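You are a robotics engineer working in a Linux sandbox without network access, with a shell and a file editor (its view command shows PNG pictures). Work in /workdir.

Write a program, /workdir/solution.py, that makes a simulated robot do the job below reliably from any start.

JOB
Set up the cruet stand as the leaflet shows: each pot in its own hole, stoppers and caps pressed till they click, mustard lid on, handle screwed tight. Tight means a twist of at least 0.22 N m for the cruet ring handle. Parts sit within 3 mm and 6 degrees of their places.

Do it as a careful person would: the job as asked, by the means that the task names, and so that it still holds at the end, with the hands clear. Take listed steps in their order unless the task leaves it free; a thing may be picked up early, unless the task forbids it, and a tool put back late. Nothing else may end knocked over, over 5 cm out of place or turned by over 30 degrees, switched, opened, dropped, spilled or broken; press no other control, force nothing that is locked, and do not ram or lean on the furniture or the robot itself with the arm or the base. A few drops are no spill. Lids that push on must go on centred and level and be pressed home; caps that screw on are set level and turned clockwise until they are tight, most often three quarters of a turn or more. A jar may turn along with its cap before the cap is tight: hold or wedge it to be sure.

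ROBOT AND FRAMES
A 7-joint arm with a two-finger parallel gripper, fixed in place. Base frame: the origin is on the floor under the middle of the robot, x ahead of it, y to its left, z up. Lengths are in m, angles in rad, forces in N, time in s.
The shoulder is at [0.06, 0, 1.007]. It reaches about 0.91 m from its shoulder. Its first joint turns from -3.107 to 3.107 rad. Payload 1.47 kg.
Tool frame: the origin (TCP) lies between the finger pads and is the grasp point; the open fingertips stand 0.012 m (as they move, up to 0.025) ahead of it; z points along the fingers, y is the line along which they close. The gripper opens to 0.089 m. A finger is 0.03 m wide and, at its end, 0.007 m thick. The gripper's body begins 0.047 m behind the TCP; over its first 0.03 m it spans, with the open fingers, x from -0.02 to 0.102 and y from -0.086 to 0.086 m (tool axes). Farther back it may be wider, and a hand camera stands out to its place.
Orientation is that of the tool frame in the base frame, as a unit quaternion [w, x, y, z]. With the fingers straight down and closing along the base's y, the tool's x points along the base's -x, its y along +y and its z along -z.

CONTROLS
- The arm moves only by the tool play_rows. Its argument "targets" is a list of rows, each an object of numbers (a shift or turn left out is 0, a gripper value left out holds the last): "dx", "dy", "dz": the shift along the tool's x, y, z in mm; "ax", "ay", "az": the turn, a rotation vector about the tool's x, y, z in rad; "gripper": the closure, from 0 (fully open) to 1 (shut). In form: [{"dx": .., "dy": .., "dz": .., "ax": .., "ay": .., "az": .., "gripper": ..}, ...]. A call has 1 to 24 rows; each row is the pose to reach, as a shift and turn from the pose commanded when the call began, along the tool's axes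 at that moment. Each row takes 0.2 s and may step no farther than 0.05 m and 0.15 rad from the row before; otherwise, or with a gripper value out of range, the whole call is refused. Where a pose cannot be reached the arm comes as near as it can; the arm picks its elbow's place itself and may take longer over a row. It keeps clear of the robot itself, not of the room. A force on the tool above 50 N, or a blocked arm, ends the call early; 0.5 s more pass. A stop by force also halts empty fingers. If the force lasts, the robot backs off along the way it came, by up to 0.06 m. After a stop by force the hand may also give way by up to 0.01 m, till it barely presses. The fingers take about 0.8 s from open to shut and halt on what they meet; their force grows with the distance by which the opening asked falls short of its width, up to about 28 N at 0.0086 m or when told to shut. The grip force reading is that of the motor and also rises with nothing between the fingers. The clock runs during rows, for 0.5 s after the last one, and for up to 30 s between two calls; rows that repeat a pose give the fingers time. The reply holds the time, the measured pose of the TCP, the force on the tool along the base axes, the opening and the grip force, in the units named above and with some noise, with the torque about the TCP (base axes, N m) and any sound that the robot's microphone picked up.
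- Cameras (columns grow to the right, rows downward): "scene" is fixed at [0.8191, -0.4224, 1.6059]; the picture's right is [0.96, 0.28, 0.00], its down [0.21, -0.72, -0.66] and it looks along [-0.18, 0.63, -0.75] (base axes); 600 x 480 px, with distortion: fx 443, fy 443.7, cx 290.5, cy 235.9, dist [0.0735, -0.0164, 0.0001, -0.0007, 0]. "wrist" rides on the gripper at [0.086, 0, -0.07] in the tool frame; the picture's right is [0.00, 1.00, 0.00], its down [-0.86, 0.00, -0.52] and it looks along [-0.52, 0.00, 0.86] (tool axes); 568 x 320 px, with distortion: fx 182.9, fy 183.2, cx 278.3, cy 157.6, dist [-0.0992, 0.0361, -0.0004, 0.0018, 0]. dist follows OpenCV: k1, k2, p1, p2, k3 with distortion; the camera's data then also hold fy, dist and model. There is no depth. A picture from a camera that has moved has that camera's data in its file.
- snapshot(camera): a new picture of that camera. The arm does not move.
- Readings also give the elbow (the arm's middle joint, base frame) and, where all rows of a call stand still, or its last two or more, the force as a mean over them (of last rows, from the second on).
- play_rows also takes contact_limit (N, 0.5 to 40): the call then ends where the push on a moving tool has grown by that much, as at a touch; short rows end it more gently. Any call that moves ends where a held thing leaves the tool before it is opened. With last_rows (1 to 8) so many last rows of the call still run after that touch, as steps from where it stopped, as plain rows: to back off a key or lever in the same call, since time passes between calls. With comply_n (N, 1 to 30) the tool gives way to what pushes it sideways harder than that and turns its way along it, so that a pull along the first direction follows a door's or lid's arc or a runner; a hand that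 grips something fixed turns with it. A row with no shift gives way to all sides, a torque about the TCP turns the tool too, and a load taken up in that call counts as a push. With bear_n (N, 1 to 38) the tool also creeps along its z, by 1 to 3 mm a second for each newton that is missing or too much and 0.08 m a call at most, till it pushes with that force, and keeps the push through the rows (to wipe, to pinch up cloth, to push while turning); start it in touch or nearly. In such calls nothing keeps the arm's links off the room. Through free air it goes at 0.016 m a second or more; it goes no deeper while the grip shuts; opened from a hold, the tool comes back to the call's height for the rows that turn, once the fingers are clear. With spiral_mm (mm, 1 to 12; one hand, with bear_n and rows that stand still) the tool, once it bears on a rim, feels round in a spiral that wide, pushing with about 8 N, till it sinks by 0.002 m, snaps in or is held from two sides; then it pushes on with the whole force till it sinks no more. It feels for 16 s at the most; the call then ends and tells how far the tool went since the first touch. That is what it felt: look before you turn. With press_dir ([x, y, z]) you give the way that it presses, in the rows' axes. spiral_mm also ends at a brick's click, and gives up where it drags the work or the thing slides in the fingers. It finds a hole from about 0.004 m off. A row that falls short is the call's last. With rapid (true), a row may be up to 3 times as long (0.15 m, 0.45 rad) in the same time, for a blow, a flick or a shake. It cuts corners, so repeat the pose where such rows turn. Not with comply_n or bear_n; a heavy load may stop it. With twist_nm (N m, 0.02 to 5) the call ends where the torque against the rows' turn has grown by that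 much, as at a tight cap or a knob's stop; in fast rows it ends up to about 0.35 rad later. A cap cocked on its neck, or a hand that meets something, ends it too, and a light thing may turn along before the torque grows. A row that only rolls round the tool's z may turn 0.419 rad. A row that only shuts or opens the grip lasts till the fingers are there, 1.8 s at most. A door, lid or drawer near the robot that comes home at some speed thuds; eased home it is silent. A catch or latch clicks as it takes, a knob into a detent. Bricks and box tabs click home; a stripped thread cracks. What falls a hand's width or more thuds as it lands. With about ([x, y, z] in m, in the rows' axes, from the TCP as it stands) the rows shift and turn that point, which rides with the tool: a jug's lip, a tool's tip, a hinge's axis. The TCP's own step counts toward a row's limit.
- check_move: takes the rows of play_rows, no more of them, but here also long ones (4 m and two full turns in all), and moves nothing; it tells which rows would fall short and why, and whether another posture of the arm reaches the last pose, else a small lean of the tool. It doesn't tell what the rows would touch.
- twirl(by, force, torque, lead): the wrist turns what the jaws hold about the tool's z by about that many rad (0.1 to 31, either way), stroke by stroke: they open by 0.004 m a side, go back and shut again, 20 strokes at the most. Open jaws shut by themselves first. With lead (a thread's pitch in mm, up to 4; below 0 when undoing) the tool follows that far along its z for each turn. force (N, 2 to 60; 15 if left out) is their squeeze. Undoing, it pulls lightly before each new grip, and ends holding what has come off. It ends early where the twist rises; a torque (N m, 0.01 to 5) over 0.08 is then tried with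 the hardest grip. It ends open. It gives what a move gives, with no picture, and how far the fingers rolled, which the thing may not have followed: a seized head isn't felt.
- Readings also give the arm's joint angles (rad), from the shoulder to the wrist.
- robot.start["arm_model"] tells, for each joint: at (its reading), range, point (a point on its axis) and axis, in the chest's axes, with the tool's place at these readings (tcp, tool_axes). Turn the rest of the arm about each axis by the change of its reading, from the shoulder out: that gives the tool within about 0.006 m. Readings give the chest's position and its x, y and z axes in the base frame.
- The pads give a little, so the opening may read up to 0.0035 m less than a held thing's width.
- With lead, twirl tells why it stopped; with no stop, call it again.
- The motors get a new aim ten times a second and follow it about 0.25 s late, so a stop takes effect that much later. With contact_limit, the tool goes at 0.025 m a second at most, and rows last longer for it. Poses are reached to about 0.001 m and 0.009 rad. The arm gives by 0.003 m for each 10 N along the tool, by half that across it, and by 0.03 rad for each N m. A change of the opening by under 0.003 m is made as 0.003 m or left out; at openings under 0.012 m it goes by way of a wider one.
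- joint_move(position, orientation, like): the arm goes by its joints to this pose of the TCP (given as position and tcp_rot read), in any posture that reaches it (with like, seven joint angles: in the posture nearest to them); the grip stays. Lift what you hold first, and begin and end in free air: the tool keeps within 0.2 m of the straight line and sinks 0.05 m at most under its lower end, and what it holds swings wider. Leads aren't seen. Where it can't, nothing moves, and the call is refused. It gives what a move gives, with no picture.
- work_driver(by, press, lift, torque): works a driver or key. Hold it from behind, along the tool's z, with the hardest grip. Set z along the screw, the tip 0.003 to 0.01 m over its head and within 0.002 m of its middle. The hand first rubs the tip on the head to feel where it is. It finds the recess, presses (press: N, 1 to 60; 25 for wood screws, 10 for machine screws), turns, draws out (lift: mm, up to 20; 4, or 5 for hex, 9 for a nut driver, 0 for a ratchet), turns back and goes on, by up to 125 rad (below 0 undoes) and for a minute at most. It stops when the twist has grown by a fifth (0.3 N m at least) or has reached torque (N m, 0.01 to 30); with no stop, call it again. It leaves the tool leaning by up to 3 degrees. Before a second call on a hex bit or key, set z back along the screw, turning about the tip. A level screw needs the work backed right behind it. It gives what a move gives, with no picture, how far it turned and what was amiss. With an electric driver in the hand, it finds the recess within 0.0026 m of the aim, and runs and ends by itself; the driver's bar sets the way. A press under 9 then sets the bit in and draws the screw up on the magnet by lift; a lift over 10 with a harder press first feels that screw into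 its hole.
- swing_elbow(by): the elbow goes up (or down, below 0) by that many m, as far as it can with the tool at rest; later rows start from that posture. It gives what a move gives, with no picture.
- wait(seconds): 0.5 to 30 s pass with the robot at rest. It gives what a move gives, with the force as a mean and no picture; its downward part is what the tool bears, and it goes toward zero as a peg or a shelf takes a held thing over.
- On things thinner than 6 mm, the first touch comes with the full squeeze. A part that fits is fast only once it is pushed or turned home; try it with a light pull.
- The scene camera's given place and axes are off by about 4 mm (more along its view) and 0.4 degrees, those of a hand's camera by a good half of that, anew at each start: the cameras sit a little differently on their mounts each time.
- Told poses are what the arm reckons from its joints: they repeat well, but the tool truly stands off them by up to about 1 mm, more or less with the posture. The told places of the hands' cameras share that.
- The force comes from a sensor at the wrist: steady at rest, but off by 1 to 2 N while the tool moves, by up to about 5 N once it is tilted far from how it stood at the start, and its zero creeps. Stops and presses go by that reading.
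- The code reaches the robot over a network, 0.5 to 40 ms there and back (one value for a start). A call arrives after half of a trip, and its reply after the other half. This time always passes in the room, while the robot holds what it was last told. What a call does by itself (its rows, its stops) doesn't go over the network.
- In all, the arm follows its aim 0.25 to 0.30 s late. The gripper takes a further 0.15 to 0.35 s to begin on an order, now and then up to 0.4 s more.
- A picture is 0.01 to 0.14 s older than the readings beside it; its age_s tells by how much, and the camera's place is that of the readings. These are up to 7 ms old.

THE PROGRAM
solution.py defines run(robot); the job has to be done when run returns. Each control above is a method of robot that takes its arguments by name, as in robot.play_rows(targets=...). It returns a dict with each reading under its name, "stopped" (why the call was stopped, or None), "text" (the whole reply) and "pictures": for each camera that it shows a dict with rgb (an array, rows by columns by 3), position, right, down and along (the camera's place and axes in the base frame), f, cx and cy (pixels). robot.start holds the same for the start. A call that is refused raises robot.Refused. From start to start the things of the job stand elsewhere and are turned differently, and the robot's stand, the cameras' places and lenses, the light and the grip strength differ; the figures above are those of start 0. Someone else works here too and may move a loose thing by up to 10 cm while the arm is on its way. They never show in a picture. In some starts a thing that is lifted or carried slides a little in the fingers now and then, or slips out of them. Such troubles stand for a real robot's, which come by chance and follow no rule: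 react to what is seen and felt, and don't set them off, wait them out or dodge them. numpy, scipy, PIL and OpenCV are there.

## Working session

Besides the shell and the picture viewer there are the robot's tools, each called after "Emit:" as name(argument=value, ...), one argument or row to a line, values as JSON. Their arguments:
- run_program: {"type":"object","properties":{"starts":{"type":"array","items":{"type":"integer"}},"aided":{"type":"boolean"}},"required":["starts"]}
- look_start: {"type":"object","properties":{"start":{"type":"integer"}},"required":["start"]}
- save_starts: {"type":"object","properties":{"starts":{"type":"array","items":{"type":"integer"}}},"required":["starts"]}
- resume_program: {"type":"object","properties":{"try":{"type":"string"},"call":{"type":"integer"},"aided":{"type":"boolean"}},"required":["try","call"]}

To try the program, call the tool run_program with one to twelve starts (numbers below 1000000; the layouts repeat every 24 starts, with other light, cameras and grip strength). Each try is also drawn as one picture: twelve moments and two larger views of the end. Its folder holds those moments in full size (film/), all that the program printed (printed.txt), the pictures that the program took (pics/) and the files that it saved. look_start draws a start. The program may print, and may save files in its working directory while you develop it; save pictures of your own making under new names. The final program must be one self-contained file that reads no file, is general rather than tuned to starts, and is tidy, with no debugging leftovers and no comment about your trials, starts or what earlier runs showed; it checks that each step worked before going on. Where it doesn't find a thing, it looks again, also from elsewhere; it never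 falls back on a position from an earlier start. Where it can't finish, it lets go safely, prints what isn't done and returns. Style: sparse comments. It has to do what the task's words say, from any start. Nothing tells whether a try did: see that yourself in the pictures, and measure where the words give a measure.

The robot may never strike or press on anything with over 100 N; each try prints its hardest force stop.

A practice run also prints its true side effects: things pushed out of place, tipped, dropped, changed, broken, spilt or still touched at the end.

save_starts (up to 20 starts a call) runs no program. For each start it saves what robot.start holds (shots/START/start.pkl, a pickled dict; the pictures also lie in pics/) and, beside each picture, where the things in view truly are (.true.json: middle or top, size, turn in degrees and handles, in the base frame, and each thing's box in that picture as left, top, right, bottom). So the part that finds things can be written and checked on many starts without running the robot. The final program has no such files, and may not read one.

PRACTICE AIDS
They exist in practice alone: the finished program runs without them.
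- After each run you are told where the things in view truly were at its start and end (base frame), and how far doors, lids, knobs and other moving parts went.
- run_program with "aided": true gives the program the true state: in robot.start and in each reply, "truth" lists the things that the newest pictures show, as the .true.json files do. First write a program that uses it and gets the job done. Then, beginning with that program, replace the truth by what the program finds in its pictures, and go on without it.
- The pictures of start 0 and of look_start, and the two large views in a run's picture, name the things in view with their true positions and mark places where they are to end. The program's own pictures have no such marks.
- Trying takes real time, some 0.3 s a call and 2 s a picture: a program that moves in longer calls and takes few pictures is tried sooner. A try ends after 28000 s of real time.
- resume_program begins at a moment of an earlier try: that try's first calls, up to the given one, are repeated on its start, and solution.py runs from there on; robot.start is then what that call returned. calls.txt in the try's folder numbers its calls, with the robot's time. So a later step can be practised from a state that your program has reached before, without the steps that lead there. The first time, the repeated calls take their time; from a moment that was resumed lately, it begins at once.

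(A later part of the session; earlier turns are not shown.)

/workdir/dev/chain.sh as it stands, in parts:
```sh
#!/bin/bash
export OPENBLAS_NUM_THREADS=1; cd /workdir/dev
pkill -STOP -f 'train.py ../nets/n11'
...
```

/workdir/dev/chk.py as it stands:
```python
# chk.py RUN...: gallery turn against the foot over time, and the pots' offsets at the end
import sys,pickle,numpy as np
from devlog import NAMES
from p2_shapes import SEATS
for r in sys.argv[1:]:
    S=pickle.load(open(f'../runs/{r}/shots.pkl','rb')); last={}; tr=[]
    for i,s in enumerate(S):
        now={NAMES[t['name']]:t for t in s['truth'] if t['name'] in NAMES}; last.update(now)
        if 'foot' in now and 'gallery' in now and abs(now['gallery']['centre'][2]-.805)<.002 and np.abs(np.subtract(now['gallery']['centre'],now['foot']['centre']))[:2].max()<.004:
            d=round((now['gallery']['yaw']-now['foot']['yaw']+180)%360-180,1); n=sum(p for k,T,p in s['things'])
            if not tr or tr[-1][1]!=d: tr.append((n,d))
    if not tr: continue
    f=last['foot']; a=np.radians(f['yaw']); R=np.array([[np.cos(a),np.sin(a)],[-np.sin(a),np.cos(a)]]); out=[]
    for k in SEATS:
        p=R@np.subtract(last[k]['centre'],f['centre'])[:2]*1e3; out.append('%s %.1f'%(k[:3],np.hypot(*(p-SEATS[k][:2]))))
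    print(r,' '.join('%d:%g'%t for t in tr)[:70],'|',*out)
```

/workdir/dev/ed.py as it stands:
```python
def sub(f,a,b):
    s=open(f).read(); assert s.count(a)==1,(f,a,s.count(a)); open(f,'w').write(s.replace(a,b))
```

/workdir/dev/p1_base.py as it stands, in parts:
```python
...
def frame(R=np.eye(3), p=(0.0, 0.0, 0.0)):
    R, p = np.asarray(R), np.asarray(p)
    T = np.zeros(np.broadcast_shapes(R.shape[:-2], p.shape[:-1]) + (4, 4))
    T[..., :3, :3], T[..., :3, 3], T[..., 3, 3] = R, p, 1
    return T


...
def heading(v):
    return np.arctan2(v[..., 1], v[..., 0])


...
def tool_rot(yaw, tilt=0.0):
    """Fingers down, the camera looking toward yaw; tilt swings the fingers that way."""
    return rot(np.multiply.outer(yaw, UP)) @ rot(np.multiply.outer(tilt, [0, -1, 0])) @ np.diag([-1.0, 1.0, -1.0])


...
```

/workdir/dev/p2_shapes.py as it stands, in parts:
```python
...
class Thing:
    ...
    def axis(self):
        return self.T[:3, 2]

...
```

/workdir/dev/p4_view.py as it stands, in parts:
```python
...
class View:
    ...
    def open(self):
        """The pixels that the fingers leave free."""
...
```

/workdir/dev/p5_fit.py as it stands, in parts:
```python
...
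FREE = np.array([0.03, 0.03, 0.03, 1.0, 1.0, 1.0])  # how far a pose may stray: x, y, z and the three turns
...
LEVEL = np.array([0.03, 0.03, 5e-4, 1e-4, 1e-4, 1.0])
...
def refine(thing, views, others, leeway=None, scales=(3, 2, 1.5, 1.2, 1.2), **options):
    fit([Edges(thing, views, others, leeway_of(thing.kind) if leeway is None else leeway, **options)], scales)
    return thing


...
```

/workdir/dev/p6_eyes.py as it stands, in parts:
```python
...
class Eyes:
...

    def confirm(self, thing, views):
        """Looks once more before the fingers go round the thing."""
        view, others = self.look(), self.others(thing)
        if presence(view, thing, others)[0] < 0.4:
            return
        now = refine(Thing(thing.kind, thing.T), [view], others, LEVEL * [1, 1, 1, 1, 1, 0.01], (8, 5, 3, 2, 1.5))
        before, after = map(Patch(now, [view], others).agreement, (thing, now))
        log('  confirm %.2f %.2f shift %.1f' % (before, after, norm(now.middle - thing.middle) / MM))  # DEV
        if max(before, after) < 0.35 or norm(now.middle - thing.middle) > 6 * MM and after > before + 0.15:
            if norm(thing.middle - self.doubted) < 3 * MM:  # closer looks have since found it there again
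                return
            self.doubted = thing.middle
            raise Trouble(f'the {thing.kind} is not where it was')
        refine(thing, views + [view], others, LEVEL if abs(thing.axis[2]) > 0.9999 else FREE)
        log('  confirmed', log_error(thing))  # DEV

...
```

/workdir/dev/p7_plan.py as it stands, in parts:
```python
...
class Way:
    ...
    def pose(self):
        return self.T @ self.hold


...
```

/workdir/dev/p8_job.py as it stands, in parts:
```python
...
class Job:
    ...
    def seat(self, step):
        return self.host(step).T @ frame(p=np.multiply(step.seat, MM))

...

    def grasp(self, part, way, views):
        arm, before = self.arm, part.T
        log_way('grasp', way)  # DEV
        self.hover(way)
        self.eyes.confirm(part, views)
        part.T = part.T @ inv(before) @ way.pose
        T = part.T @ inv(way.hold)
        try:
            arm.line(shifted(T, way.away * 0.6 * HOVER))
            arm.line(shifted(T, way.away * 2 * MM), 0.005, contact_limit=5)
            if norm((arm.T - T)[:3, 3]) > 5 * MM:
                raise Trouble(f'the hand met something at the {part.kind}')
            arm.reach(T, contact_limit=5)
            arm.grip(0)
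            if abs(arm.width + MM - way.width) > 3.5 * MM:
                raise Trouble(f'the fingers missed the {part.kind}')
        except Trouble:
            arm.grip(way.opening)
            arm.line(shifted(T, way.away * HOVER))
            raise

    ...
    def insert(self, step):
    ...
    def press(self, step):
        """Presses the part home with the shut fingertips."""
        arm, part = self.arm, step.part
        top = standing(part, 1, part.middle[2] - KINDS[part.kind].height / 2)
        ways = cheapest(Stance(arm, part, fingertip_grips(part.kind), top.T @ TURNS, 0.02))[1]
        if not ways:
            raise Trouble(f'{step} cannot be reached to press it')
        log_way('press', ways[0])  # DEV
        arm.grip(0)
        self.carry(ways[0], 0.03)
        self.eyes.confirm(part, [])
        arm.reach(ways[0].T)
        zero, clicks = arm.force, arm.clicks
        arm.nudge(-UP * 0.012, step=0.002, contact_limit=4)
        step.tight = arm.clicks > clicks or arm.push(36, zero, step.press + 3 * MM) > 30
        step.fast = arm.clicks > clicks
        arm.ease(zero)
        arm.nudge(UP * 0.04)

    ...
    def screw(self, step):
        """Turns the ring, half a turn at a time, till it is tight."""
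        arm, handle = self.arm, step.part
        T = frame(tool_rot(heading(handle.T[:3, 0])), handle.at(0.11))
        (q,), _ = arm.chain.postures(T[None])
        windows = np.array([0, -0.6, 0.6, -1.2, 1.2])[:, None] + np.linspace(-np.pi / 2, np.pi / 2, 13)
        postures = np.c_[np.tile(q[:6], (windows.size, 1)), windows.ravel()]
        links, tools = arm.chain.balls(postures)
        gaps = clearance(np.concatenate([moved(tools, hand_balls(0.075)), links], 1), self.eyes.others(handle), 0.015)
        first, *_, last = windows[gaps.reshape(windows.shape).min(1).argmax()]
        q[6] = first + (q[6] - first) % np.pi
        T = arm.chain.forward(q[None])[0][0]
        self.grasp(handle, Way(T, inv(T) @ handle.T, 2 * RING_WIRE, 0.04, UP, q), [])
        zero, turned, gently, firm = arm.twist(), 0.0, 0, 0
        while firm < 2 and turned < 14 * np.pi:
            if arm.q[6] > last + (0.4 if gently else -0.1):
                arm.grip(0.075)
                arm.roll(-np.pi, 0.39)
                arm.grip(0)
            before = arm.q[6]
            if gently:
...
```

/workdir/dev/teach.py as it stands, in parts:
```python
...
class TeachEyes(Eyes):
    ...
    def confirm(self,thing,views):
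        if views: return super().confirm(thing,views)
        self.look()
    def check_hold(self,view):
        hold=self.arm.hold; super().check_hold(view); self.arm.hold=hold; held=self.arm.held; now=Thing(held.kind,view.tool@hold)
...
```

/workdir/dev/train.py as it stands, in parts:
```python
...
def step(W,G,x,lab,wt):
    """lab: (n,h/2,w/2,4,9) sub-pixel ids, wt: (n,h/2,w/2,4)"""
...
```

```bash
cd /workdir/runs; for d in 029_start* 032_start* 031_start*; do [ -f $d/log.txt ] || continue; python3 - <<E
L=open('$d/log.txt').read().split('\n')
idx=[i for i,l in enumerate(L) if ' wait ' in l]
if idx:
    i=idx[0]; seg=L[max(0,i-40):i]
    ex=[l for l in seg if 'examine handle' in l][-1:]; off=[l for l in seg if 'off seat' in l][-1:]; cf=[l for l in seg if 'confirmed' in l][-1:]
    z=L[i].split('} ')[1].split(']')[0].split()[-1]
    n=sum('  twist' in l for l in L); last=[l.split()[-1] for l in L if '  twist' in l][-3:]
    print('$d'[:3],'$d'[-3:],ex[0].split('ERR')[1] if ex else '','|',off[0][10:].split('tilt')[0] if off else '','|',cf[0].split('ERR')[1] if cf else '','| z',z,'n',n,*last)
E
done
```

```text
029 338  [-0.6 -0.8 -1.7] tilt 1/0 |  [-0.465 -0.432  3.811]  |  [ 0.9 -0.  -1.7] tilt 1/0 | z 0.9335 n 4 0.37 0.44 0.54
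029 339  [ 0.4  0.2 -0.5] tilt 1/0 |  [ 0.984 -0.364  4.904]  |  [ 1.1  2.  -0.6] tilt 1/0 | z 0.9355 n 4 0.47 0.39 0.56
029 340  [ 1.3 -0.5 -1. ] tilt 0/0 |  [-0.089 -1.865  4.548]  |  [ 0.8  0.7 -0.9] tilt 0/0 | z 0.9346 n 5 0.31 0.46 0.64
029 341  [-0.3 -0.1  0.1] tilt 0/0 |  [0.473 0.138 5.572]  |  [ 1.4 -0.6  0.2] tilt 0/0 | z 0.9352 n 4 0.26 0.47 0.42
029 342  [-0.2  0.3 -0.4] tilt 0/0 |  [ 0.514 -0.08   5.103]  |  [ 1.6  0.2 -0.4] tilt 0/0 | z 0.9344 n 4 0.36 0.47 0.47
029 344  [-0.  -1.6 -1. ] tilt 0/0 |  [ 0.103 -0.074  4.464]  |  [ 4.4 -2.8 -1. ] tilt 0/0 | z 0.9342 n 5 0.37 0.50 0.59
029 345  [-0.6  0.3 -0.8] tilt 0/0 |  [0.316 0.399 4.689]  |  [-1.4  1.8 -0.7] tilt 0/0 | z 0.9345 n 4 0.30 0.43 0.46
029 347  [ 0.4 -1.7 -0.4] tilt 0/0 |  [ 0.955 -0.729  5.049]  |  [ 2.5 -2.  -0.3] tilt 0/0 | z 0.9355 n 5 0.39 0.55 0.62
029 349  [-0.5 -0.4  0.1] tilt 0/0 |  [ 0.677 -0.287  5.584]  |  [-0.4  0.8  0.1] tilt 0/0 | z 0.9355 n 5 0.38 0.52 0.59
029 355  [-0.1  0.1  0.6] tilt 1/0 |  [0.384 0.163 6.109]  |  [-0.3  3.   0.8] tilt 1/0 | z 0.9362 n 4 0.38 0.54 0.61
029 356  [ 2.3 -0.7 -5.1] tilt 0/0 |  [1.33  1.212 0.368]  |  [ 1.8 -0.8 -5.1] tilt 0/0 | z 0.9305 n 5 0.34 0.59 0.67
032 385  [ 0.5  0.2 -5. ] tilt 0/0 |  [ 0.563 -0.252  0.543]  |  [ 0.7  0.9 -5. ] tilt 0/0 | z 0.9296 n 6 0.37 0.52 0.72
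032 386  [-0.4  0.3 -2. ] tilt 1/0 |  [-1.588  0.305  3.464]  |  [ 1.1  1.7 -2. ] tilt 1/0 | z 0.9336 n 4 0.40 0.46 0.56
032 387  [-0.2 -0.6  0.1] tilt 0/0 |  [0.846 0.069 5.585]  |  [-0.7  1.5  0.2] tilt 0/0 | z 0.9358 n 3 0.40 0.49 0.59
032 388  [-0.6  0.2 -0.3] tilt 0/0 |  [0.26  0.089 5.236]  |  [ 1.7 -0.6 -0.3] tilt 0/0 | z 0.9355 n 5 0.40 0.43 0.49
032 389  [-1.4 -0.3 -5.1] tilt 0/0 |  [ 0.945 -0.126  0.37 ]  |  [-3.   1.8 -5. ] tilt 0/0 | z 0.9306 n 6 0.29 0.42 0.48
032 390  [ 0.2 -0.9  0.1] tilt 0/0 |  [ 0.713 -0.308  5.556]  |  [ 1.7 -1.8  0.1] tilt 0/0 | z 0.9356 n 4 0.45 0.38 0.57
032 391  [-1.6  0.8 -5.3] tilt 0/0 |  [-2.25   1.352  0.408]  |  [-0.  -0.5 -5.2] tilt 0/0 | z 0.9299 n 5 0.35 0.43 0.49
032 392  [-0.1 -0.8 -0.6] tilt 0/0 |  [0.361 0.72  4.886]  |  [ 2.5 -1.7 -0.6] tilt 0/0 | z 0.935 n 4 0.32 0.43 0.48
032 393  [-0.8  0.7 -0.3] tilt 1/0 |  [0.602 1.191 5.244]  |  [-0.9 -0.  -0.3] tilt 1/0 | z 0.9358 n 4 0.24 0.56 0.42
032 394  [-0.1  0.5  1.2] tilt 0/0 |  [0.627 0.24  6.698]  |  [ 1.4 -0.6  1.2] tilt 0/0 | z 0.9369 n 2 0.57 0.53
032 395  [ 0.4 -0.3 -0.6] tilt 0/0 |  [0.682 0.31  4.86 ]  |  [ 0.4  1.4 -0.6] tilt 0/0 | z 0.935 n 4 0.24 0.50 0.47
031 372  |  [ 134.757 -422.333  -19.831]  |  [ 1.5 -1.1 -1.6] tilt 22/23 | z 0.9063 n 4 0.35 0.47 0.46
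031 373  |  [ 272.193 -279.663  -14.528]  |  [-0.8  0.5 -0.5] tilt 180/0 | z 0.8933 n 6 0.36 0.58 0.60
031 374  |  [ 317.11  -331.322  -29.087]  |  [-0.7 -0.   0.1] tilt 90/90 | z 0.8496 n 6 0.35 0.58 0.57
031 375  |  [ 252.697 -380.737  -23.543]  |  [-0.2 -1.2 -0.4] tilt 91/90 | z 0.8734 n 6 0.37 0.49 0.65
031 376  |  [ 62.413 262.434 -22.41 ]  |  [ 1.1  0.2 -0.5] tilt 0/0 | z 0.8798 n 0
031 377  |  [ 228.627 -213.061  -33.968]  |  [ 1.1 -0.9 -0.1] tilt 1/0 yaw -0.6 | z 0.8457 n 0
031 378  |  [-93.325  83.225 -12.872]  |  [-0.8  1.3  1.1] tilt 0/0 | z 0.8858 n 0
031 379  |  [  58.889 -189.338  -63.5  ]  |  [ 0.1 -0.7  0.6] tilt 24/25 | z 0.8959 n 0
031 380  |  [ 178.827 -205.05   -33.156]  |  [ 0.5 -0.2  0.7] tilt 0/0 yaw -0.7 | z 0.9305 n 5 0.39 0.44 0.63
031 381  |  [ 130.456 -424.764  -23.785]  |  [ 0.7  0.3 -0.8] tilt 92/90 | z 0.859 n 6 0.41 0.52 0.60
031 382  |  [ -91.372 -126.531  -68.128]  |  [ 0.1 -0.1  1. ] tilt 0/0 | z 0.8584 n 4 0.38 0.44 0.56
031 383  |  [ 261.351 -241.499  -38.012]  |  [-0.9 -1.   0.3] tilt 5/4 yaw -0.3 | z 0.8429 n 0
```

```bash
cd /workdir/dev; cat > /tmp/e.py <<'E'
import sys; sys.path.insert(0,'/workdir/dev')
from ed import sub
sub('p6_eyes.py',"""    def confirm(self, thing, views):
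        \"\"\"Looks once more before the fingers go round the thing.\"\"\"
""","""    def confirm(self, thing, views=()):
        \"\"\"Looks once more before the fingers reach the thing; with earlier views of it, that betters its pose.\"\"\"
""")
sub('p6_eyes.py',"""        refine(thing, views + [view], others, LEVEL if abs(thing.axis[2]) > 0.9999 else FREE)
""","""        if views:
            refine(thing, [*views, view], others, LEVEL if abs(thing.axis[2]) > 0.9999 else FREE)
""")
sub('p8_job.py',"self.eyes.confirm(part, [])","self.eyes.confirm(part)")
sub('p8_job.py',"def grasp(self, part, way, views):","def grasp(self, part, way, views=()):")
sub('p8_job.py',"0.04, UP, q), [])","0.04, UP, q))")
sub('p8_job.py',"""        arm, handle = self.arm, step.part
        T = frame(tool_rot(heading(handle.T[:3, 0])), handle.at(0.11))
""","""        arm, handle, yaw = self.arm, step.part, heading(step.part.T[:3, 0])
        handle.T = frame(rot(UP * yaw), self.seat(step)[:3, 3] + UP * step.press / 2)  # the stud holds it upright
        T = frame(tool_rot(yaw), handle.at(0.11))
""")
E
python3 /tmp/e.py; cp ../nets/n11.pkl ../nets/current.pkl; cp stub.txt ../solution.py; cat stub.txt brief.sh
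```

```text
import sys
sys.path.insert(0, '/workdir/dev')
import p8_job, devlog

def run(robot):
    try: p8_job.run(robot)
    except devlog.Abort as why: print('ABORT', why)
#!/bin/bash
# one line per step: brief.sh RUN...
for r in "$@"; do echo "### $r"; grep 'DROP\|TROUBLE\|SEEK\|REFUSED\|====\|plan \|lowered [0-9]* True\|lowered 10\|turned\|press lean\|truth moved\|heard: [^s]' /workdir/runs/$r/log.txt | sed 's/.*heard/heard/; s/lowered \([0-9]*\) \(.\).* left/L\1\2/; s/plan [a-z]* direct/p/; s/press lean.*/press/; s/\] \[.*/]/' | grep -v '^ *p \([0-3]\).* best \1' | cut -c1-70 | awk '/=====/{printf " %s:",$3;next}{gsub(/  +/," ");printf " |%s",$0}' | cut -c1-${W:-900}; echo; done
```

Emit:
run_program(
  starts=[398,403,408,409,410,411,412,413,414,415,416,417],
  aided=true,
)

```text
start 398: the program ran to its end; ended at 943 s after 665 calls; force stops 0; side effects: none; picture: runs/036_start398/film.png
truly, at the start (base frame, m): cruet stand foot middle [0.591, 0.277, 0.789], turned -51.0 degrees; cruet spacer sleeve middle [0.756, -0.115, 0.762], turned 150.0 degrees; cruet gallery plate middle [0.787, 0.101, 0.771], turned -45.0 degrees; stoneware oil cruet middle [0.327, 0.624, 0.805], turned 170.0 degrees; stoneware vinegar cruet middle [0.374, 0.539, 0.805], turned -105.0 degrees; china salt pot middle [0.307, 0.464, 0.78], turned -63.0 degrees; china pepper pot middle [0.385, 0.371, 0.78], turned -45.0 degrees; stoneware mustard pot middle [0.879, -0.078, 0.76], turned 50.0 degrees; mustard pot lid middle [0.652, 0.001, 0.762], turned -45.0 degrees; cruet stopper middle [0.354, 0.405, 0.762], turned -110.0 degrees; cruet stopper middle [0.296, 0.54, 0.762], turned 138.0 degrees; shaker cap middle [0.199, 0.393, 0.754], turned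 -58.0 degrees; shaker cap middle [0.456, 0.397, 0.757], turned -59.0 degrees; cruet ring handle middle [0.562, 0.043, 0.754], turned -42.0 degrees
truly, at the end (base frame, m): cruet stand foot middle [0.589, 0.276, 0.789], turned -52.0 degrees; cruet gallery plate middle [0.588, 0.275, 0.805], turned -52.0 degrees; stoneware oil cruet middle [0.577, 0.34, 0.819], turned 148.0 degrees; stoneware vinegar cruet middle [0.648, 0.249, 0.819], turned -172.0 degrees; china salt pot middle [0.52, 0.305, 0.794], turned 66.0 degrees; china pepper pot middle [0.601, 0.202, 0.794], turned 144.0 degrees; stoneware mustard pot middle [0.559, 0.253, 0.789], turned 152.0 degrees; mustard pot lid middle [0.558, 0.253, 0.823], turned 50.0 degrees; cruet stopper middle [0.577, 0.34, 0.879], turned 92.0 degrees; cruet stopper middle [0.648, 0.249, 0.879], turned -19.0 degrees; shaker cap middle [0.52, 0.305, 0.827], turned 139.0 degrees; shaker cap middle [0.601, 0.202, 0.827], turned -37.0 degrees; cruet ring handle middle [0.589, 0.276, 0.883], turned 75.0 degrees; cruet pot board middle [0.343, 0.463, 0.751], turned -45.0 degrees
The cruet stand is set up.

start 403: the program ran to its end; ended at 941 s after 687 calls; force stops 0; side effects: none; picture: runs/036_start403/film.png
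truly, at the start (base frame, m): cruet stand foot middle [0.598, 0.312, 0.789], turned -48.0 degrees; cruet spacer sleeve middle [0.783, -0.097, 0.762], turned 67.0 degrees; cruet gallery plate middle [0.811, 0.064, 0.771], turned -49.0 degrees; stoneware oil cruet middle [0.392, 0.58, 0.805], turned -78.0 degrees; stoneware vinegar cruet middle [0.544, 0.59, 0.763], turned -41.0 degrees; china salt pot middle [0.526, 0.414, 0.768], turned -130.0 degrees; china pepper pot middle [0.355, 0.288, 0.78], turned -108.0 degrees; stoneware mustard pot middle [0.739, -0.026, 0.775], turned -49.0 degrees; mustard pot lid middle [0.628, 0.096, 0.759], turned -41.0 degrees; cruet stopper middle [0.31, 0.533, 0.762], turned -54.0 degrees; cruet stopper middle [0.258, 0.585, 0.754], turned 150.0 degrees; shaker cap middle [0.185, 0.433, 0.757], turned -134.0 degrees; shaker cap middle [0.421, 0.415, 0.757], turned 99.0 degrees; cruet ring handle middle [0.583, 0.015, 0.754], turned 2.0 degrees; cruet pot board middle [0.343, 0.463, 0.751], turned -45.0 degrees
truly, at the end (base frame, m): cruet stand foot middle [0.596, 0.31, 0.789], turned -49.0 degrees; cruet gallery plate middle [0.594, 0.31, 0.805], turned -49.0 degrees; stoneware oil cruet middle [0.579, 0.374, 0.819], turned 141.0 degrees; stoneware vinegar cruet middle [0.657, 0.287, 0.819], turned -44.0 degrees; china salt pot middle [0.525, 0.336, 0.794], turned -101.0 degrees; china pepper pot middle [0.613, 0.237, 0.794], turned 82.0 degrees; stoneware mustard pot middle [0.567, 0.285, 0.789], turned 97.0 degrees; mustard pot lid middle [0.567, 0.285, 0.823], turned -103.0 degrees; cruet stopper middle [0.657, 0.287, 0.879], turned 2.0 degrees; cruet stopper middle [0.579, 0.374, 0.879], turned 117.0 degrees; shaker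 cap middle [0.525, 0.336, 0.827], turned -168.0 degrees; shaker cap middle [0.613, 0.237, 0.827], turned 96.0 degrees; cruet ring handle middle [0.596, 0.31, 0.883], turned 61.0 degrees; cruet pot board middle [0.343, 0.463, 0.751], turned -45.0 degrees
The cruet stand is set up.

start 408: the program ran to its end; ended at 954 s after 691 calls; force stops 0; side effects: none; picture: runs/036_start408/film.png
truly, at the start (base frame, m): cruet stand foot middle [0.589, 0.216, 0.789], turned -31.0 degrees; cruet spacer sleeve middle [0.885, -0.083, 0.758], turned -79.0 degrees; cruet gallery plate middle [0.787, 0.031, 0.771], turned -45.0 degrees; stoneware oil cruet middle [0.4, 0.622, 0.763], turned 131.0 degrees; stoneware vinegar cruet middle [0.522, 0.507, 0.763], turned -44.0 degrees; china salt pot middle [0.177, 0.482, 0.756], turned -135.0 degrees; china pepper pot middle [0.447, 0.328, 0.78], turned -41.0 degrees; stoneware mustard pot middle [0.697, -0.11, 0.775], turned 112.0 degrees; mustard pot lid middle [0.507, 0.04, 0.754], turned 36.0 degrees; cruet stopper middle [0.419, 0.27, 0.754], turned 140.0 degrees; cruet stopper middle [0.495, 0.383, 0.762], turned 40.0 degrees; shaker cap middle [0.37, 0.227, 0.754], turned -52.0 degrees; shaker cap middle [0.181, 0.384, 0.757], turned -44.0 degrees; cruet ring handle middle [0.629, -0.051, 0.756], turned -28.0 degrees; cruet pot board middle [0.326, 0.385, 0.751], turned -46.0 degrees
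truly, at the end (base frame, m): cruet stand foot middle [0.589, 0.216, 0.789], turned -31.0 degrees; cruet gallery plate middle [0.588, 0.215, 0.805], turned -31.0 degrees; stoneware oil cruet middle [0.555, 0.271, 0.819], turned 57.0 degrees; stoneware vinegar cruet middle [0.655, 0.212, 0.819], turned 61.0 degrees; china salt pot middle [0.515, 0.219, 0.794], turned 169.0 degrees; china pepper pot middle [0.628, 0.151, 0.794], turned -119.0 degrees; stoneware mustard pot middle [0.57, 0.183, 0.789], turned 155.0 degrees; mustard pot lid middle [0.571, 0.183, 0.823], turned 105.0 degrees; cruet stopper middle [0.655, 0.212, 0.879], turned 54.0 degrees; cruet stopper middle [0.555, 0.271, 0.879], turned -67.0 degrees; shaker cap middle [0.515, 0.219, 0.827], turned -111.0 degrees; shaker cap middle [0.628, 0.151, 0.827], turned 77.0 degrees; cruet ring handle middle [0.589, 0.216, 0.883], turned 156.0 degrees; cruet gallery board middle [0.746, -0.011, 0.75], turned -45.0 degrees
The cruet stand is set up.

start 409: the program ran to its end; ended at 1001 s after 685 calls; force stops 0; side effects: none; picture: runs/036_start409/film.png
truly, at the start (base frame, m): cruet stand foot middle [0.472, 0.248, 0.789], turned -43.0 degrees; cruet spacer sleeve middle [0.745, -0.052, 0.762], turned -159.0 degrees; cruet gallery plate middle [0.681, 0.066, 0.771], turned -45.0 degrees; stoneware oil cruet middle [0.291, 0.448, 0.805], turned -33.0 degrees; stoneware vinegar cruet middle [0.446, 0.486, 0.797], turned 142.0 degrees; china salt pot middle [0.298, 0.351, 0.78], turned 80.0 degrees; china pepper pot middle [0.111, 0.352, 0.78], turned -178.0 degrees; stoneware mustard pot middle [0.591, -0.089, 0.775], turned -161.0 degrees; mustard pot lid middle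 [0.509, -0.054, 0.759], turned 133.0 degrees; cruet stopper middle [0.188, 0.407, 0.762], turned 153.0 degrees; cruet stopper middle [0.223, 0.299, 0.762], turned -176.0 degrees; shaker cap middle [0.396, 0.406, 0.757], turned -166.0 degrees; shaker cap middle [0.143, 0.473, 0.757], turned 174.0 degrees; cruet ring handle middle [0.355, 0.133, 0.749], turned 153.0 degrees; cruet gallery board middle [0.64, 0.025, 0.75], turned -45.0 degrees; cruet stand leaflet middle [0.815, 0.239, 0.873], turned -48.0 degrees
truly, at the end (base frame, m): cruet stand foot middle [0.472, 0.249, 0.789], turned -43.0 degrees; cruet gallery plate middle [0.471, 0.247, 0.805], turned -43.0 degrees; stoneware oil cruet middle [0.45, 0.31, 0.819], turned -44.0 degrees; stoneware vinegar cruet middle [0.536, 0.232, 0.819], turned 23.0 degrees; china salt pot middle [0.399, 0.266, 0.794], turned 128.0 degrees; china pepper pot middle [0.497, 0.177, 0.794], turned -96.0 degrees; stoneware mustard pot middle [0.446, 0.22, 0.789], turned -127.0 degrees; mustard pot lid middle [0.446, 0.22, 0.823], turned 20.0 degrees; cruet stopper middle [0.45, 0.31, 0.879], turned -87.0 degrees; cruet stopper middle [0.536, 0.232, 0.879], turned -57.0 degrees; shaker cap middle [0.399, 0.266, 0.827], turned -176.0 degrees; shaker cap middle [0.497, 0.177, 0.827], turned 83.0 degrees; cruet ring handle middle [0.472, 0.249, 0.883], turned 150.0 degrees; cruet pot board middle [0.223, 0.43, 0.751], turned -52.0 degrees
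The cruet stand is set up.

start 410: the program ran to its end; ended at 847 s after 605 calls; force stops 0; side effects: none; picture: runs/036_start410/film.png
truly, at the start (base frame, m): cruet stand foot middle [0.476, 0.311, 0.789], turned 67.0 degrees; cruet spacer sleeve middle [0.633, -0.088, 0.762], turned -179.0 degrees; cruet gallery plate middle [0.683, 0.131, 0.771], turned -46.0 degrees; stoneware oil cruet middle [0.167, 0.732, 0.763], turned -139.0 degrees; stoneware vinegar cruet middle [0.354, 0.472, 0.805], turned 124.0 degrees; china salt pot middle [0.181, 0.491, 0.78], turned 57.0 degrees; china pepper pot middle [0.461, 0.537, 0.756], turned -44.0 degrees; stoneware mustard pot middle [0.736, 0.002, 0.775], turned -35.0 degrees; mustard pot lid middle [0.381, 0.167, 0.754], turned -81.0 degrees; cruet stopper middle [0.096, 0.507, 0.762], turned -121.0 degrees; cruet stopper middle [0.121, 0.583, 0.754], turned 33.0 degrees; shaker cap middle [0.208, 0.426, 0.757], turned 48.0 degrees; shaker cap middle [0.249, 0.355, 0.757], turned 15.0 degrees; cruet ring handle middle [0.467, 0.057, 0.754], turned 118.0 degrees; cruet pot board middle [0.237, 0.498, 0.751], turned -45.0 degrees
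truly, at the end (base frame, m): cruet stand foot middle [0.475, 0.311, 0.789], turned 67.0 degrees; cruet gallery plate middle [0.477, 0.31, 0.805], turned 67.0 degrees; stoneware oil cruet middle [0.425, 0.268, 0.819], turned 142.0 degrees; stoneware vinegar cruet middle [0.47, 0.375, 0.819], turned 70.0 degrees; china salt pot middle [0.482, 0.236, 0.794], turned 64.0 degrees; china pepper pot middle [0.535, 0.356, 0.794], turned -164.0 degrees; stoneware mustard pot middle [0.51, 0.295, 0.789], turned -177.0 degrees; mustard pot lid middle [0.509, 0.295, 0.823], turned 81.0 degrees; cruet stopper middle [0.425, 0.268, 0.879], turned -15.0 degrees; cruet stopper middle [0.47, 0.375, 0.879], turned 25.0 degrees; shaker cap middle [0.482, 0.236, 0.827], turned 160.0 degrees; shaker cap middle [0.535, 0.356, 0.827], turned -113.0 degrees; cruet ring handle middle [0.475, 0.311, 0.883], turned -151.0 degrees; cruet gallery board middle [0.641, 0.091, 0.75], turned -46.0 degrees; cruet stand leaflet middle [0.828, 0.317, 0.873], turned -47.0 degrees
The cruet stand is set up.

start 411: the program ran to its end; ended at 891 s after 635 calls; force stops 0; side effects: none; picture: runs/036_start411/film.png
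truly, at the start (base frame, m): cruet stand foot middle [0.403, 0.318, 0.789], turned -55.0 degrees; cruet spacer sleeve middle [0.604, -0.057, 0.762], turned -163.0 degrees; cruet gallery plate middle [0.675, 0.075, 0.768], turned -34.0 degrees; stoneware oil cruet middle [0.27, 0.458, 0.805], turned -59.0 degrees; stoneware vinegar cruet middle [0.372, 0.617, 0.763], turned 134.0 degrees; china salt pot middle [0.033, 0.532, 0.78], turned -97.0 degrees; china pepper pot middle [0.095, 0.607, 0.78], turned 170.0 degrees; stoneware mustard pot middle [0.551, 0.036, 0.775], turned -47.0 degrees; mustard pot lid middle [0.493, 0.168, 0.762], turned -134.0 degrees; cruet stopper middle [0.252, 0.379, 0.754], turned 102.0 degrees; cruet stopper middle [0.316, 0.49, 0.762], turned 148.0 degrees; shaker cap middle [0.18, 0.365, 0.757], turned -71.0 degrees; shaker cap middle [-0.012, 0.467, 0.755], turned -85.0 degrees; cruet ring handle middle [0.329, 0.164, 0.749], turned -130.0 degrees; cruet pot board middle [0.166, 0.498, 0.751], turned -45.0 degrees
truly, at the end (base frame, m): cruet stand foot middle [0.403, 0.318, 0.789], turned -55.0 degrees; cruet gallery plate middle [0.402, 0.317, 0.805], turned -55.0 degrees; stoneware oil cruet middle [0.393, 0.383, 0.819], turned -84.0 degrees; stoneware vinegar cruet middle [0.461, 0.289, 0.819], turned -49.0 degrees; china salt pot middle [0.336, 0.352, 0.794], turned 70.0 degrees; china pepper pot middle [0.411, 0.244, 0.794], turned -110.0 degrees; stoneware mustard pot middle [0.372, 0.297, 0.789], turned 3.0 degrees; mustard pot lid middle [0.373, 0.297, 0.823], turned -71.0 degrees; cruet stopper middle [0.393, 0.383, 0.879], turned -16.0 degrees; cruet stopper middle [0.461, 0.289, 0.879], turned -18.0 degrees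; shaker cap middle [0.411, 0.244, 0.827], turned 95.0 degrees; shaker cap middle [0.336, 0.352, 0.827], turned 57.0 degrees; cruet ring handle middle [0.403, 0.318, 0.883], turned 86.0 degrees; cruet pot board middle [0.166, 0.498, 0.751], turned -45.0 degrees
The cruet stand is set up.

start 412: the program ran to its end; ended at 827 s after 591 calls; force stops 0; side effects: none; picture: runs/036_start412/film.png
truly, at the start (base frame, m): cruet stand foot middle [0.483, 0.331, 0.789], turned -49.0 degrees; cruet spacer sleeve middle [0.628, -0.073, 0.762], turned -153.0 degrees; cruet gallery plate middle [0.73, 0.084, 0.768], turned -46.0 degrees; stoneware oil cruet middle [0.24, 0.65, 0.805], turned 95.0 degrees; stoneware vinegar cruet middle [0.421, 0.591, 0.797], turned -147.0 degrees; china salt pot middle [0.204, 0.391, 0.78], turned -43.0 degrees; china pepper pot middle [0.24, 0.449, 0.78], turned -176.0 degrees; stoneware mustard pot middle [0.597, 0.042, 0.775], turned -51.0 degrees; mustard pot lid middle [0.655, 0.208, 0.762], turned -151.0 degrees; cruet stopper middle [0.063, 0.496, 0.762], turned 69.0 degrees; cruet stopper middle [0.183, 0.515, 0.762], turned 131.0 degrees; shaker cap middle [0.337, 0.423, 0.757], turned 42.0 degrees; shaker cap middle [0.307, 0.366, 0.755], turned -103.0 degrees; cruet ring handle middle [0.427, 0.162, 0.752], turned 69.0 degrees; cruet pot board middle [0.237, 0.498, 0.751], turned -45.0 degrees
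truly, at the end (base frame, m): cruet stand foot middle [0.482, 0.331, 0.789], turned -49.0 degrees; cruet gallery plate middle [0.481, 0.33, 0.805], turned -49.0 degrees; stoneware oil cruet middle [0.467, 0.394, 0.819], turned 31.0 degrees; stoneware vinegar cruet middle [0.544, 0.307, 0.819], turned -108.0 degrees; china salt pot middle [0.412, 0.356, 0.794], turned 119.0 degrees; china pepper pot middle [0.499, 0.258, 0.794], turned 104.0 degrees; stoneware mustard pot middle [0.453, 0.306, 0.789], turned -85.0 degrees; mustard pot lid middle [0.453, 0.305, 0.823], turned -170.0 degrees; cruet stopper middle [0.467, 0.394, 0.879], turned 4.0 degrees; cruet stopper middle [0.544, 0.307, 0.879], turned 172.0 degrees; shaker cap middle [0.412, 0.356, 0.827], turned -141.0 degrees; shaker cap middle [0.499, 0.258, 0.827], turned 44.0 degrees; cruet ring handle middle [0.482, 0.331, 0.883], turned 123.0 degrees; cruet gallery board middle [0.628, 0.092, 0.75], turned -51.0 degrees; cruet stand leaflet middle [0.819, 0.315, 0.873], turned -53.0 degrees
The cruet stand is set up.

start 413: the program ran to its end; ended at 933 s after 663 calls; force stops 0; side effects: none; picture: runs/036_start413/film.png
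truly, at the start (base frame, m): cruet stand foot middle [0.505, 0.337, 0.789], turned -45.0 degrees; cruet spacer sleeve middle [0.661, -0.086, 0.762], turned -83.0 degrees; cruet gallery plate middle [0.7, 0.107, 0.771], turned -38.0 degrees; stoneware oil cruet middle [0.28, 0.586, 0.805], turned 141.0 degrees; stoneware vinegar cruet middle [0.387, 0.546, 0.805], turned -134.0 degrees; china salt pot middle [0.145, 0.664, 0.757], turned -141.0 degrees; china pepper pot middle [0.316, 0.461, 0.78], turned 66.0 degrees; stoneware mustard pot middle [0.615, -0.054, 0.775], turned -127.0 degrees; mustard pot lid middle [0.49, 0.051, 0.762], turned -150.0 degrees; cruet stopper middle [0.237, 0.355, 0.762], turned 180.0 degrees; cruet stopper middle [0.24, 0.44, 0.762], turned -63.0 degrees; shaker cap middle [0.122, 0.413, 0.754], turned -134.0 degrees; shaker cap middle [0.047, 0.518, 0.754], turned -32.0 degrees; cruet ring handle middle [0.384, 0.217, 0.749], turned 139.0 degrees
truly, at the end (base frame, m): cruet stand foot middle [0.503, 0.336, 0.789], turned -45.0 degrees; cruet gallery plate middle [0.502, 0.335, 0.805], turned -46.0 degrees; stoneware oil cruet middle [0.484, 0.397, 0.819], turned -129.0 degrees; stoneware vinegar cruet middle [0.566, 0.315, 0.819], turned 105.0 degrees; china salt pot middle [0.432, 0.357, 0.794], turned 134.0 degrees; china pepper pot middle [0.524, 0.263, 0.794], turned 20.0 degrees; stoneware mustard pot middle [0.477, 0.308, 0.789], turned 97.0 degrees; mustard pot lid middle [0.476, 0.308, 0.823], turned -11.0 degrees; cruet stopper middle [0.484, 0.397, 0.879], turned 166.0 degrees; cruet stopper middle [0.566, 0.315, 0.879], turned 41.0 degrees; shaker cap middle [0.524, 0.263, 0.827], turned 120.0 degrees; shaker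 cap middle [0.432, 0.357, 0.827], turned -82.0 degrees; cruet ring handle middle [0.503, 0.336, 0.883], turned 110.0 degrees; cruet pot board middle [0.24, 0.51, 0.751], turned -49.0 degrees
The cruet stand is set up.

start 414: the program ran to its end; ended at 863 s after 627 calls; force stops 0; side effects: none; picture: runs/036_start414/film.png
truly, at the start (base frame, m): cruet stand foot middle [0.58, 0.226, 0.789], turned -45.0 degrees; cruet spacer sleeve middle [0.689, -0.066, 0.762], turned 60.0 degrees; cruet gallery plate middle [0.777, 0.031, 0.771], turned -42.0 degrees; stoneware oil cruet middle [0.435, 0.394, 0.805], turned -54.0 degrees; stoneware vinegar cruet middle [0.539, 0.447, 0.797], turned 101.0 degrees; china salt pot middle [0.168, 0.407, 0.78], turned -133.0 degrees; china pepper pot middle [0.232, 0.363, 0.78], turned 144.0 degrees; stoneware mustard pot middle [0.696, -0.188, 0.771], turned -109.0 degrees; mustard pot lid middle [0.609, 0.062, 0.759], turned -51.0 degrees; cruet stopper middle [0.352, 0.221, 0.754], turned 87.0 degrees; cruet stopper middle [0.267, 0.395, 0.762], turned -72.0 degrees; shaker cap middle [0.449, 0.313, 0.753], turned 96.0 degrees; shaker cap middle [0.364, 0.318, 0.757], turned -38.0 degrees; cruet ring handle middle [0.559, 0.009, 0.754], turned 20.0 degrees; cruet pot board middle [0.321, 0.394, 0.751], turned -43.0 degrees
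truly, at the end (base frame, m): cruet stand foot middle [0.579, 0.226, 0.789], turned -45.0 degrees; cruet gallery plate middle [0.578, 0.224, 0.805], turned -45.0 degrees; stoneware oil cruet middle [0.558, 0.287, 0.819], turned -37.0 degrees; stoneware vinegar cruet middle [0.642, 0.206, 0.819], turned -49.0 degrees; china salt pot middle [0.507, 0.246, 0.794], turned -57.0 degrees; china pepper pot middle [0.601, 0.153, 0.794], turned 51.0 degrees; stoneware mustard pot middle [0.552, 0.197, 0.789], turned -156.0 degrees; mustard pot lid middle [0.552, 0.197, 0.823], turned 160.0 degrees; cruet stopper middle [0.558, 0.287, 0.879], turned 179.0 degrees; cruet stopper middle [0.642, 0.206, 0.879], turned 125.0 degrees; shaker cap middle [0.507, 0.246, 0.827], turned 13.0 degrees; shaker cap middle [0.601, 0.153, 0.827], turned 113.0 degrees; cruet ring handle middle [0.579, 0.226, 0.883], turned 136.0 degrees; cruet pot board middle [0.321, 0.394, 0.751], turned -43.0 degrees
The cruet stand is set up.

start 415: the program ran to its end; ended at 876 s after 629 calls; force stops 0; side effects: none; picture: runs/036_start415/film.png
truly, at the start (base frame, m): cruet stand foot middle [0.552, 0.488, 0.789], turned 47.0 degrees; cruet spacer sleeve middle [0.689, -0.066, 0.754], turned -121.0 degrees; cruet gallery plate middle [0.717, 0.172, 0.771], turned -45.0 degrees; stoneware oil cruet middle [0.287, 0.607, 0.805], turned 147.0 degrees; stoneware vinegar cruet middle [0.376, 0.721, 0.797], turned 112.0 degrees; china salt pot middle [0.176, 0.437, 0.78], turned -73.0 degrees; china pepper pot middle [0.367, 0.472, 0.78], turned -95.0 degrees; stoneware mustard pot middle [0.804, 0.045, 0.771], turned -38.0 degrees; mustard pot lid middle [0.477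, 0.166, 0.754], turned -11.0 degrees; cruet stopper middle [0.17, 0.509, 0.762], turned -104.0 degrees; cruet stopper middle [0.308, 0.385, 0.754], turned 37.0 degrees; shaker cap middle [0.087, 0.548, 0.757], turned 149.0 degrees; shaker cap middle [0.245, 0.453, 0.757], turned 121.0 degrees; cruet ring handle middle [0.41, 0.259, 0.749], turned 147.0 degrees; cruet pot board middle [0.26, 0.537, 0.751], turned -46.0 degrees
truly, at the end (base frame, m): cruet stand foot middle [0.536, 0.472, 0.789], turned 47.0 degrees; cruet gallery plate middle [0.537, 0.471, 0.805], turned 47.0 degrees; stoneware oil cruet middle [0.475, 0.45, 0.819], turned -68.0 degrees; stoneware vinegar cruet middle [0.554, 0.536, 0.819], turned 86.0 degrees; china salt pot middle [0.519, 0.399, 0.794], turned -53.0 degrees; china pepper pot middle [0.607, 0.497, 0.794], turned -94.0 degrees; stoneware mustard pot middle [0.565, 0.446, 0.789], turned -54.0 degrees; mustard pot lid middle [0.566, 0.446, 0.823], turned -26.0 degrees; cruet stopper middle [0.554, 0.536, 0.879], turned -40.0 degrees; cruet stopper middle [0.475, 0.45, 0.879], turned -79.0 degrees; shaker cap middle [0.519, 0.399, 0.827], turned 10.0 degrees; shaker cap middle [0.607, 0.497, 0.827], turned 135.0 degrees; cruet ring handle middle [0.536, 0.472, 0.883], turned 174.0 degrees; cruet pot board middle [0.26, 0.537, 0.751], turned -46.0 degrees
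The cruet stand is set up.

start 416: the program ran to its end; ended at 1017 s after 713 calls; force stops 0; side effects: none; picture: runs/036_start416/film.png
truly, at the start (base frame, m): cruet stand foot middle [0.472, 0.364, 0.789], turned -50.0 degrees; cruet spacer sleeve middle [0.644, -0.012, 0.762], turned -72.0 degrees; cruet gallery plate middle [0.616, 0.15, 0.771], turned -142.0 degrees; stoneware oil cruet middle [0.337, 0.612, 0.805], turned -41.0 degrees; stoneware vinegar cruet middle [0.106, 0.753, 0.763], turned 44.0 degrees; china salt pot middle [-0.012, 0.576, 0.756], turned 46.0 degrees; china pepper pot middle [0.031, 0.638, 0.756], turned 51.0 degrees; stoneware mustard pot middle [0.589, -0.083, 0.771], turned 119.0 degrees; mustard pot lid middle [0.416, 0.184, 0.754], turned 60.0 degrees; cruet stopper middle [0.175, 0.382, 0.754], turned -57.0 degrees; cruet stopper middle [0.331, 0.401, 0.754], turned 154.0 degrees; shaker cap middle [0.125, 0.485, 0.757], turned 13.0 degrees; shaker cap middle [0.25, 0.379, 0.755], turned 137.0 degrees; cruet ring handle middle [0.331, 0.232, 0.749], turned -46.0 degrees; cruet pot board middle [0.21, 0.549, 0.751], turned -41.0 degrees
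truly, at the end (base frame, m): cruet stand foot middle [0.472, 0.364, 0.789], turned -50.0 degrees; cruet gallery plate middle [0.471, 0.363, 0.805], turned -51.0 degrees; stoneware oil cruet middle [0.459, 0.427, 0.819], turned -16.0 degrees; stoneware vinegar cruet middle [0.533, 0.337, 0.819], turned 117.0 degrees; china salt pot middle [0.403, 0.392, 0.794], turned -156.0 degrees; china pepper pot middle [0.487, 0.29, 0.794], turned -33.0 degrees; stoneware mustard pot middle [0.442, 0.339, 0.789], turned -173.0 degrees; mustard pot lid middle [0.441, 0.338, 0.823], turned -151.0 degrees; cruet stopper middle [0.533, 0.337, 0.879], turned 71.0 degrees; cruet stopper middle [0.459, 0.427, 0.879], turned 111.0 degrees; shaker cap middle [0.487, 0.29, 0.827], turned -17.0 degrees; shaker cap middle [0.403, 0.392, 0.827], turned 77.0 degrees; cruet ring handle middle [0.472, 0.364, 0.883], turned 136.0 degrees; cruet gallery board middle [0.607, 0.114, 0.75], turned -42.0 degrees; cruet stand leaflet middle [0.784, 0.362, 0.873], turned -45.0 degrees
The cruet stand is set up.

start 417: the program ran to its end; ended at 925 s after 679 calls; force stops 0; side effects: none; picture: runs/036_start417/film.png
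truly, at the start (base frame, m): cruet stand foot middle [0.536, 0.376, 0.789], turned -41.0 degrees; cruet spacer sleeve middle [0.69, 0.031, 0.762], turned 0.0 degrees; cruet gallery plate middle [0.723, 0.173, 0.771], turned -44.0 degrees; stoneware oil cruet middle [0.363, 0.636, 0.805], turned 62.0 degrees; stoneware vinegar cruet middle [0.162, 0.737, 0.763], turned -136.0 degrees; china salt pot middle [0.212, 0.4, 0.78], turned 131.0 degrees; china pepper pot middle [0.293, 0.479, 0.78], turned -168.0 degrees; stoneware mustard pot middle [0.812, 0.049, 0.771], turned -172.0 degrees; mustard pot lid middle [0.409, 0.207, 0.754], turned -110.0 degrees; cruet stopper middle [0.48, 0.538, 0.754], turned 159.0 degrees; cruet stopper middle [0.105, 0.553, 0.762], turned -171.0 degrees; shaker cap middle [0.195, 0.464, 0.757], turned -39.0 degrees; shaker cap middle [0.145, 0.491, 0.757], turned -105.0 degrees; cruet ring handle middle [0.486, 0.125, 0.754], turned 42.0 degrees; cruet pot board middle [0.272, 0.534, 0.751], turned -45.0 degrees
truly, at the end (base frame, m): cruet stand foot middle [0.535, 0.376, 0.789], turned -41.0 degrees; cruet gallery plate middle [0.534, 0.375, 0.805], turned -42.0 degrees; stoneware oil cruet middle [0.511, 0.436, 0.819], turned 65.0 degrees; stoneware vinegar cruet middle [0.599, 0.36, 0.819], turned 103.0 degrees; china salt pot middle [0.462, 0.392, 0.794], turned 122.0 degrees; china pepper pot middle [0.561, 0.305, 0.794], turned 110.0 degrees; stoneware mustard pot middle [0.51, 0.346, 0.789], turned -108.0 degrees; mustard pot lid middle [0.509, 0.347, 0.823], turned -105.0 degrees; cruet stopper middle [0.599, 0.36, 0.879], turned 149.0 degrees; cruet stopper middle [0.511, 0.436, 0.879], turned -48.0 degrees; shaker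 cap middle [0.561, 0.305, 0.827], turned -5.0 degrees; shaker cap middle [0.462, 0.392, 0.827], turned -165.0 degrees; cruet ring handle middle [0.535, 0.376, 0.883], turned 147.0 degrees; cruet pot board middle [0.272, 0.534, 0.751], turned -45.0 degrees
The cruet stand is set up.
```

```bash
cd /workdir/dev; R=$(cd ../runs; ls -d 036_*); python3 chk.py $R | cut -c1-150; for r in $R; do f=../runs/$r/log.txt; echo "$r twist: $(grep '  twist' $f | awk '{printf "%s ",$2}') $(grep '  turned' $f) snaps $(grep -c 'heard:.*snap' $f) slips $(grep -c 'left the tool' $f) | $(grep 'TROUBLE\|SEEK\|REFUSED' $f | cut -c1-60 | tr '\n' ';')"; done
```

```text
036_start398 2:1 3:-2 4:-3 8:-2 11:-3 13:0 | mus 1.0 pep 0.3 sal 0.8 vin 0.4 oil 0.2
036_start403 2:0 5:1 13:0 | mus 0.4 pep 1.0 sal 0.6 vin 1.1 oil 1.7
036_start408 2:0 5:1 11:0 | mus 0.9 pep 1.0 sal 1.1 vin 0.8 oil 0.6
036_start409 2:0 3:1 12:2 13:0 | mus 0.8 pep 1.4 sal 1.7 vin 1.3 oil 0.5
036_start410 2:0 4:-1 10:0 | mus 1.1 pep 2.0 sal 0.4 vin 1.1 oil 1.4
036_start411 2:0 8:-1 9:0 10:1 13:0 | mus 1.4 pep 0.8 sal 0.7 vin 1.3 oil 1.3
036_start412 2:0 4:1 10:0 | mus 0.4 pep 1.0 sal 1.3 vin 1.3 oil 0.6
036_start413 2:-1 5:0 8:-1 10:0 12:-1 13:0 13:-1 | mus 1.5 pep 0.9 sal 1.1 vin 1.4 oil 1.5
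036_start414 2:0 3:1 10:2 13:0 | mus 1.7 pep 1.2 sal 1.2 vin 0.8 oil 1.7
036_start415 2:0 3:2 9:0 | mus 0.8 pep 1.3 sal 1.7 vin 1.2 oil 0.5
036_start416 2:0 5:1 6:0 9:-1 12:0 13:-1 | mus 0.4 pep 0.3 sal 1.2 vin 2.0 oil 1.5
036_start417 2:0 3:-1 13:2 13:-1 | mus 0.9 pep 0.6 sal 0.4 vin 0.8 oil 0.7
036_start398 twist: 0.28 0.33 0.37 0.39 0.53 0.70    turned 3.89 snaps 4 slips 0 | SEEK stopper;
036_start403 twist: 0.16 0.24 0.32 0.44 0.51    turned 3.85 snaps 4 slips 0 | SEEK sleeve;   REFUSED joint_move it found no way there; nothing moved;
036_start408 twist: 0.22 0.22 0.41 0.49 0.57    turned 3.92 snaps 4 slips 0 | 
036_start409 twist: 0.32 0.34 0.33 0.47 0.66    turned 4.05 snaps 4 slips 1 | TROUBLE the sleeve slipped out ;SEEK sleeve;SEEK stopper;
036_start410 twist: 0.31 0.38 0.44 0.52    turned 4.01 snaps 4 slips 0 | TROUBLE there is no place to look from ;
036_start411 twist: 0.67 0.76    turned 4.05 snaps 4 slips 0 | TROUBLE the fingers missed the cap ;SEEK cap;
036_start412 twist: 0.01 0.23 0.24 0.32 0.55 0.52    turned 4.03 snaps 4 slips 0 | 
036_start413 twist: 0.11 0.21 0.23 0.41 0.57 0.40 0.55    turned 3.99 snaps 4 slips 0 | 
036_start414 twist: 0.17 0.29 0.26 0.37 0.56 0.53    turned 3.94 snaps 4 slips 0 | 
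036_start415 twist: 0.31 0.37 0.41 0.52 0.61    turned 3.85 snaps 4 slips 0 | 
036_start416 twist: 0.28 0.27 0.32 0.47 0.51    turned 3.96 snaps 4 slips 0 |    REFUSED joint_move it found no way there; nothing moved;   REFUSED joint_move it found no way there; nothing moved;   REFUSED joint_move it found no way there; nothing moved;
036_start417 twist: 0.41 0.40 0.53 0.60    turned 3.86 snaps 4 slips 0 |    REFUSED joint_move it found no way there; nothing moved;
```

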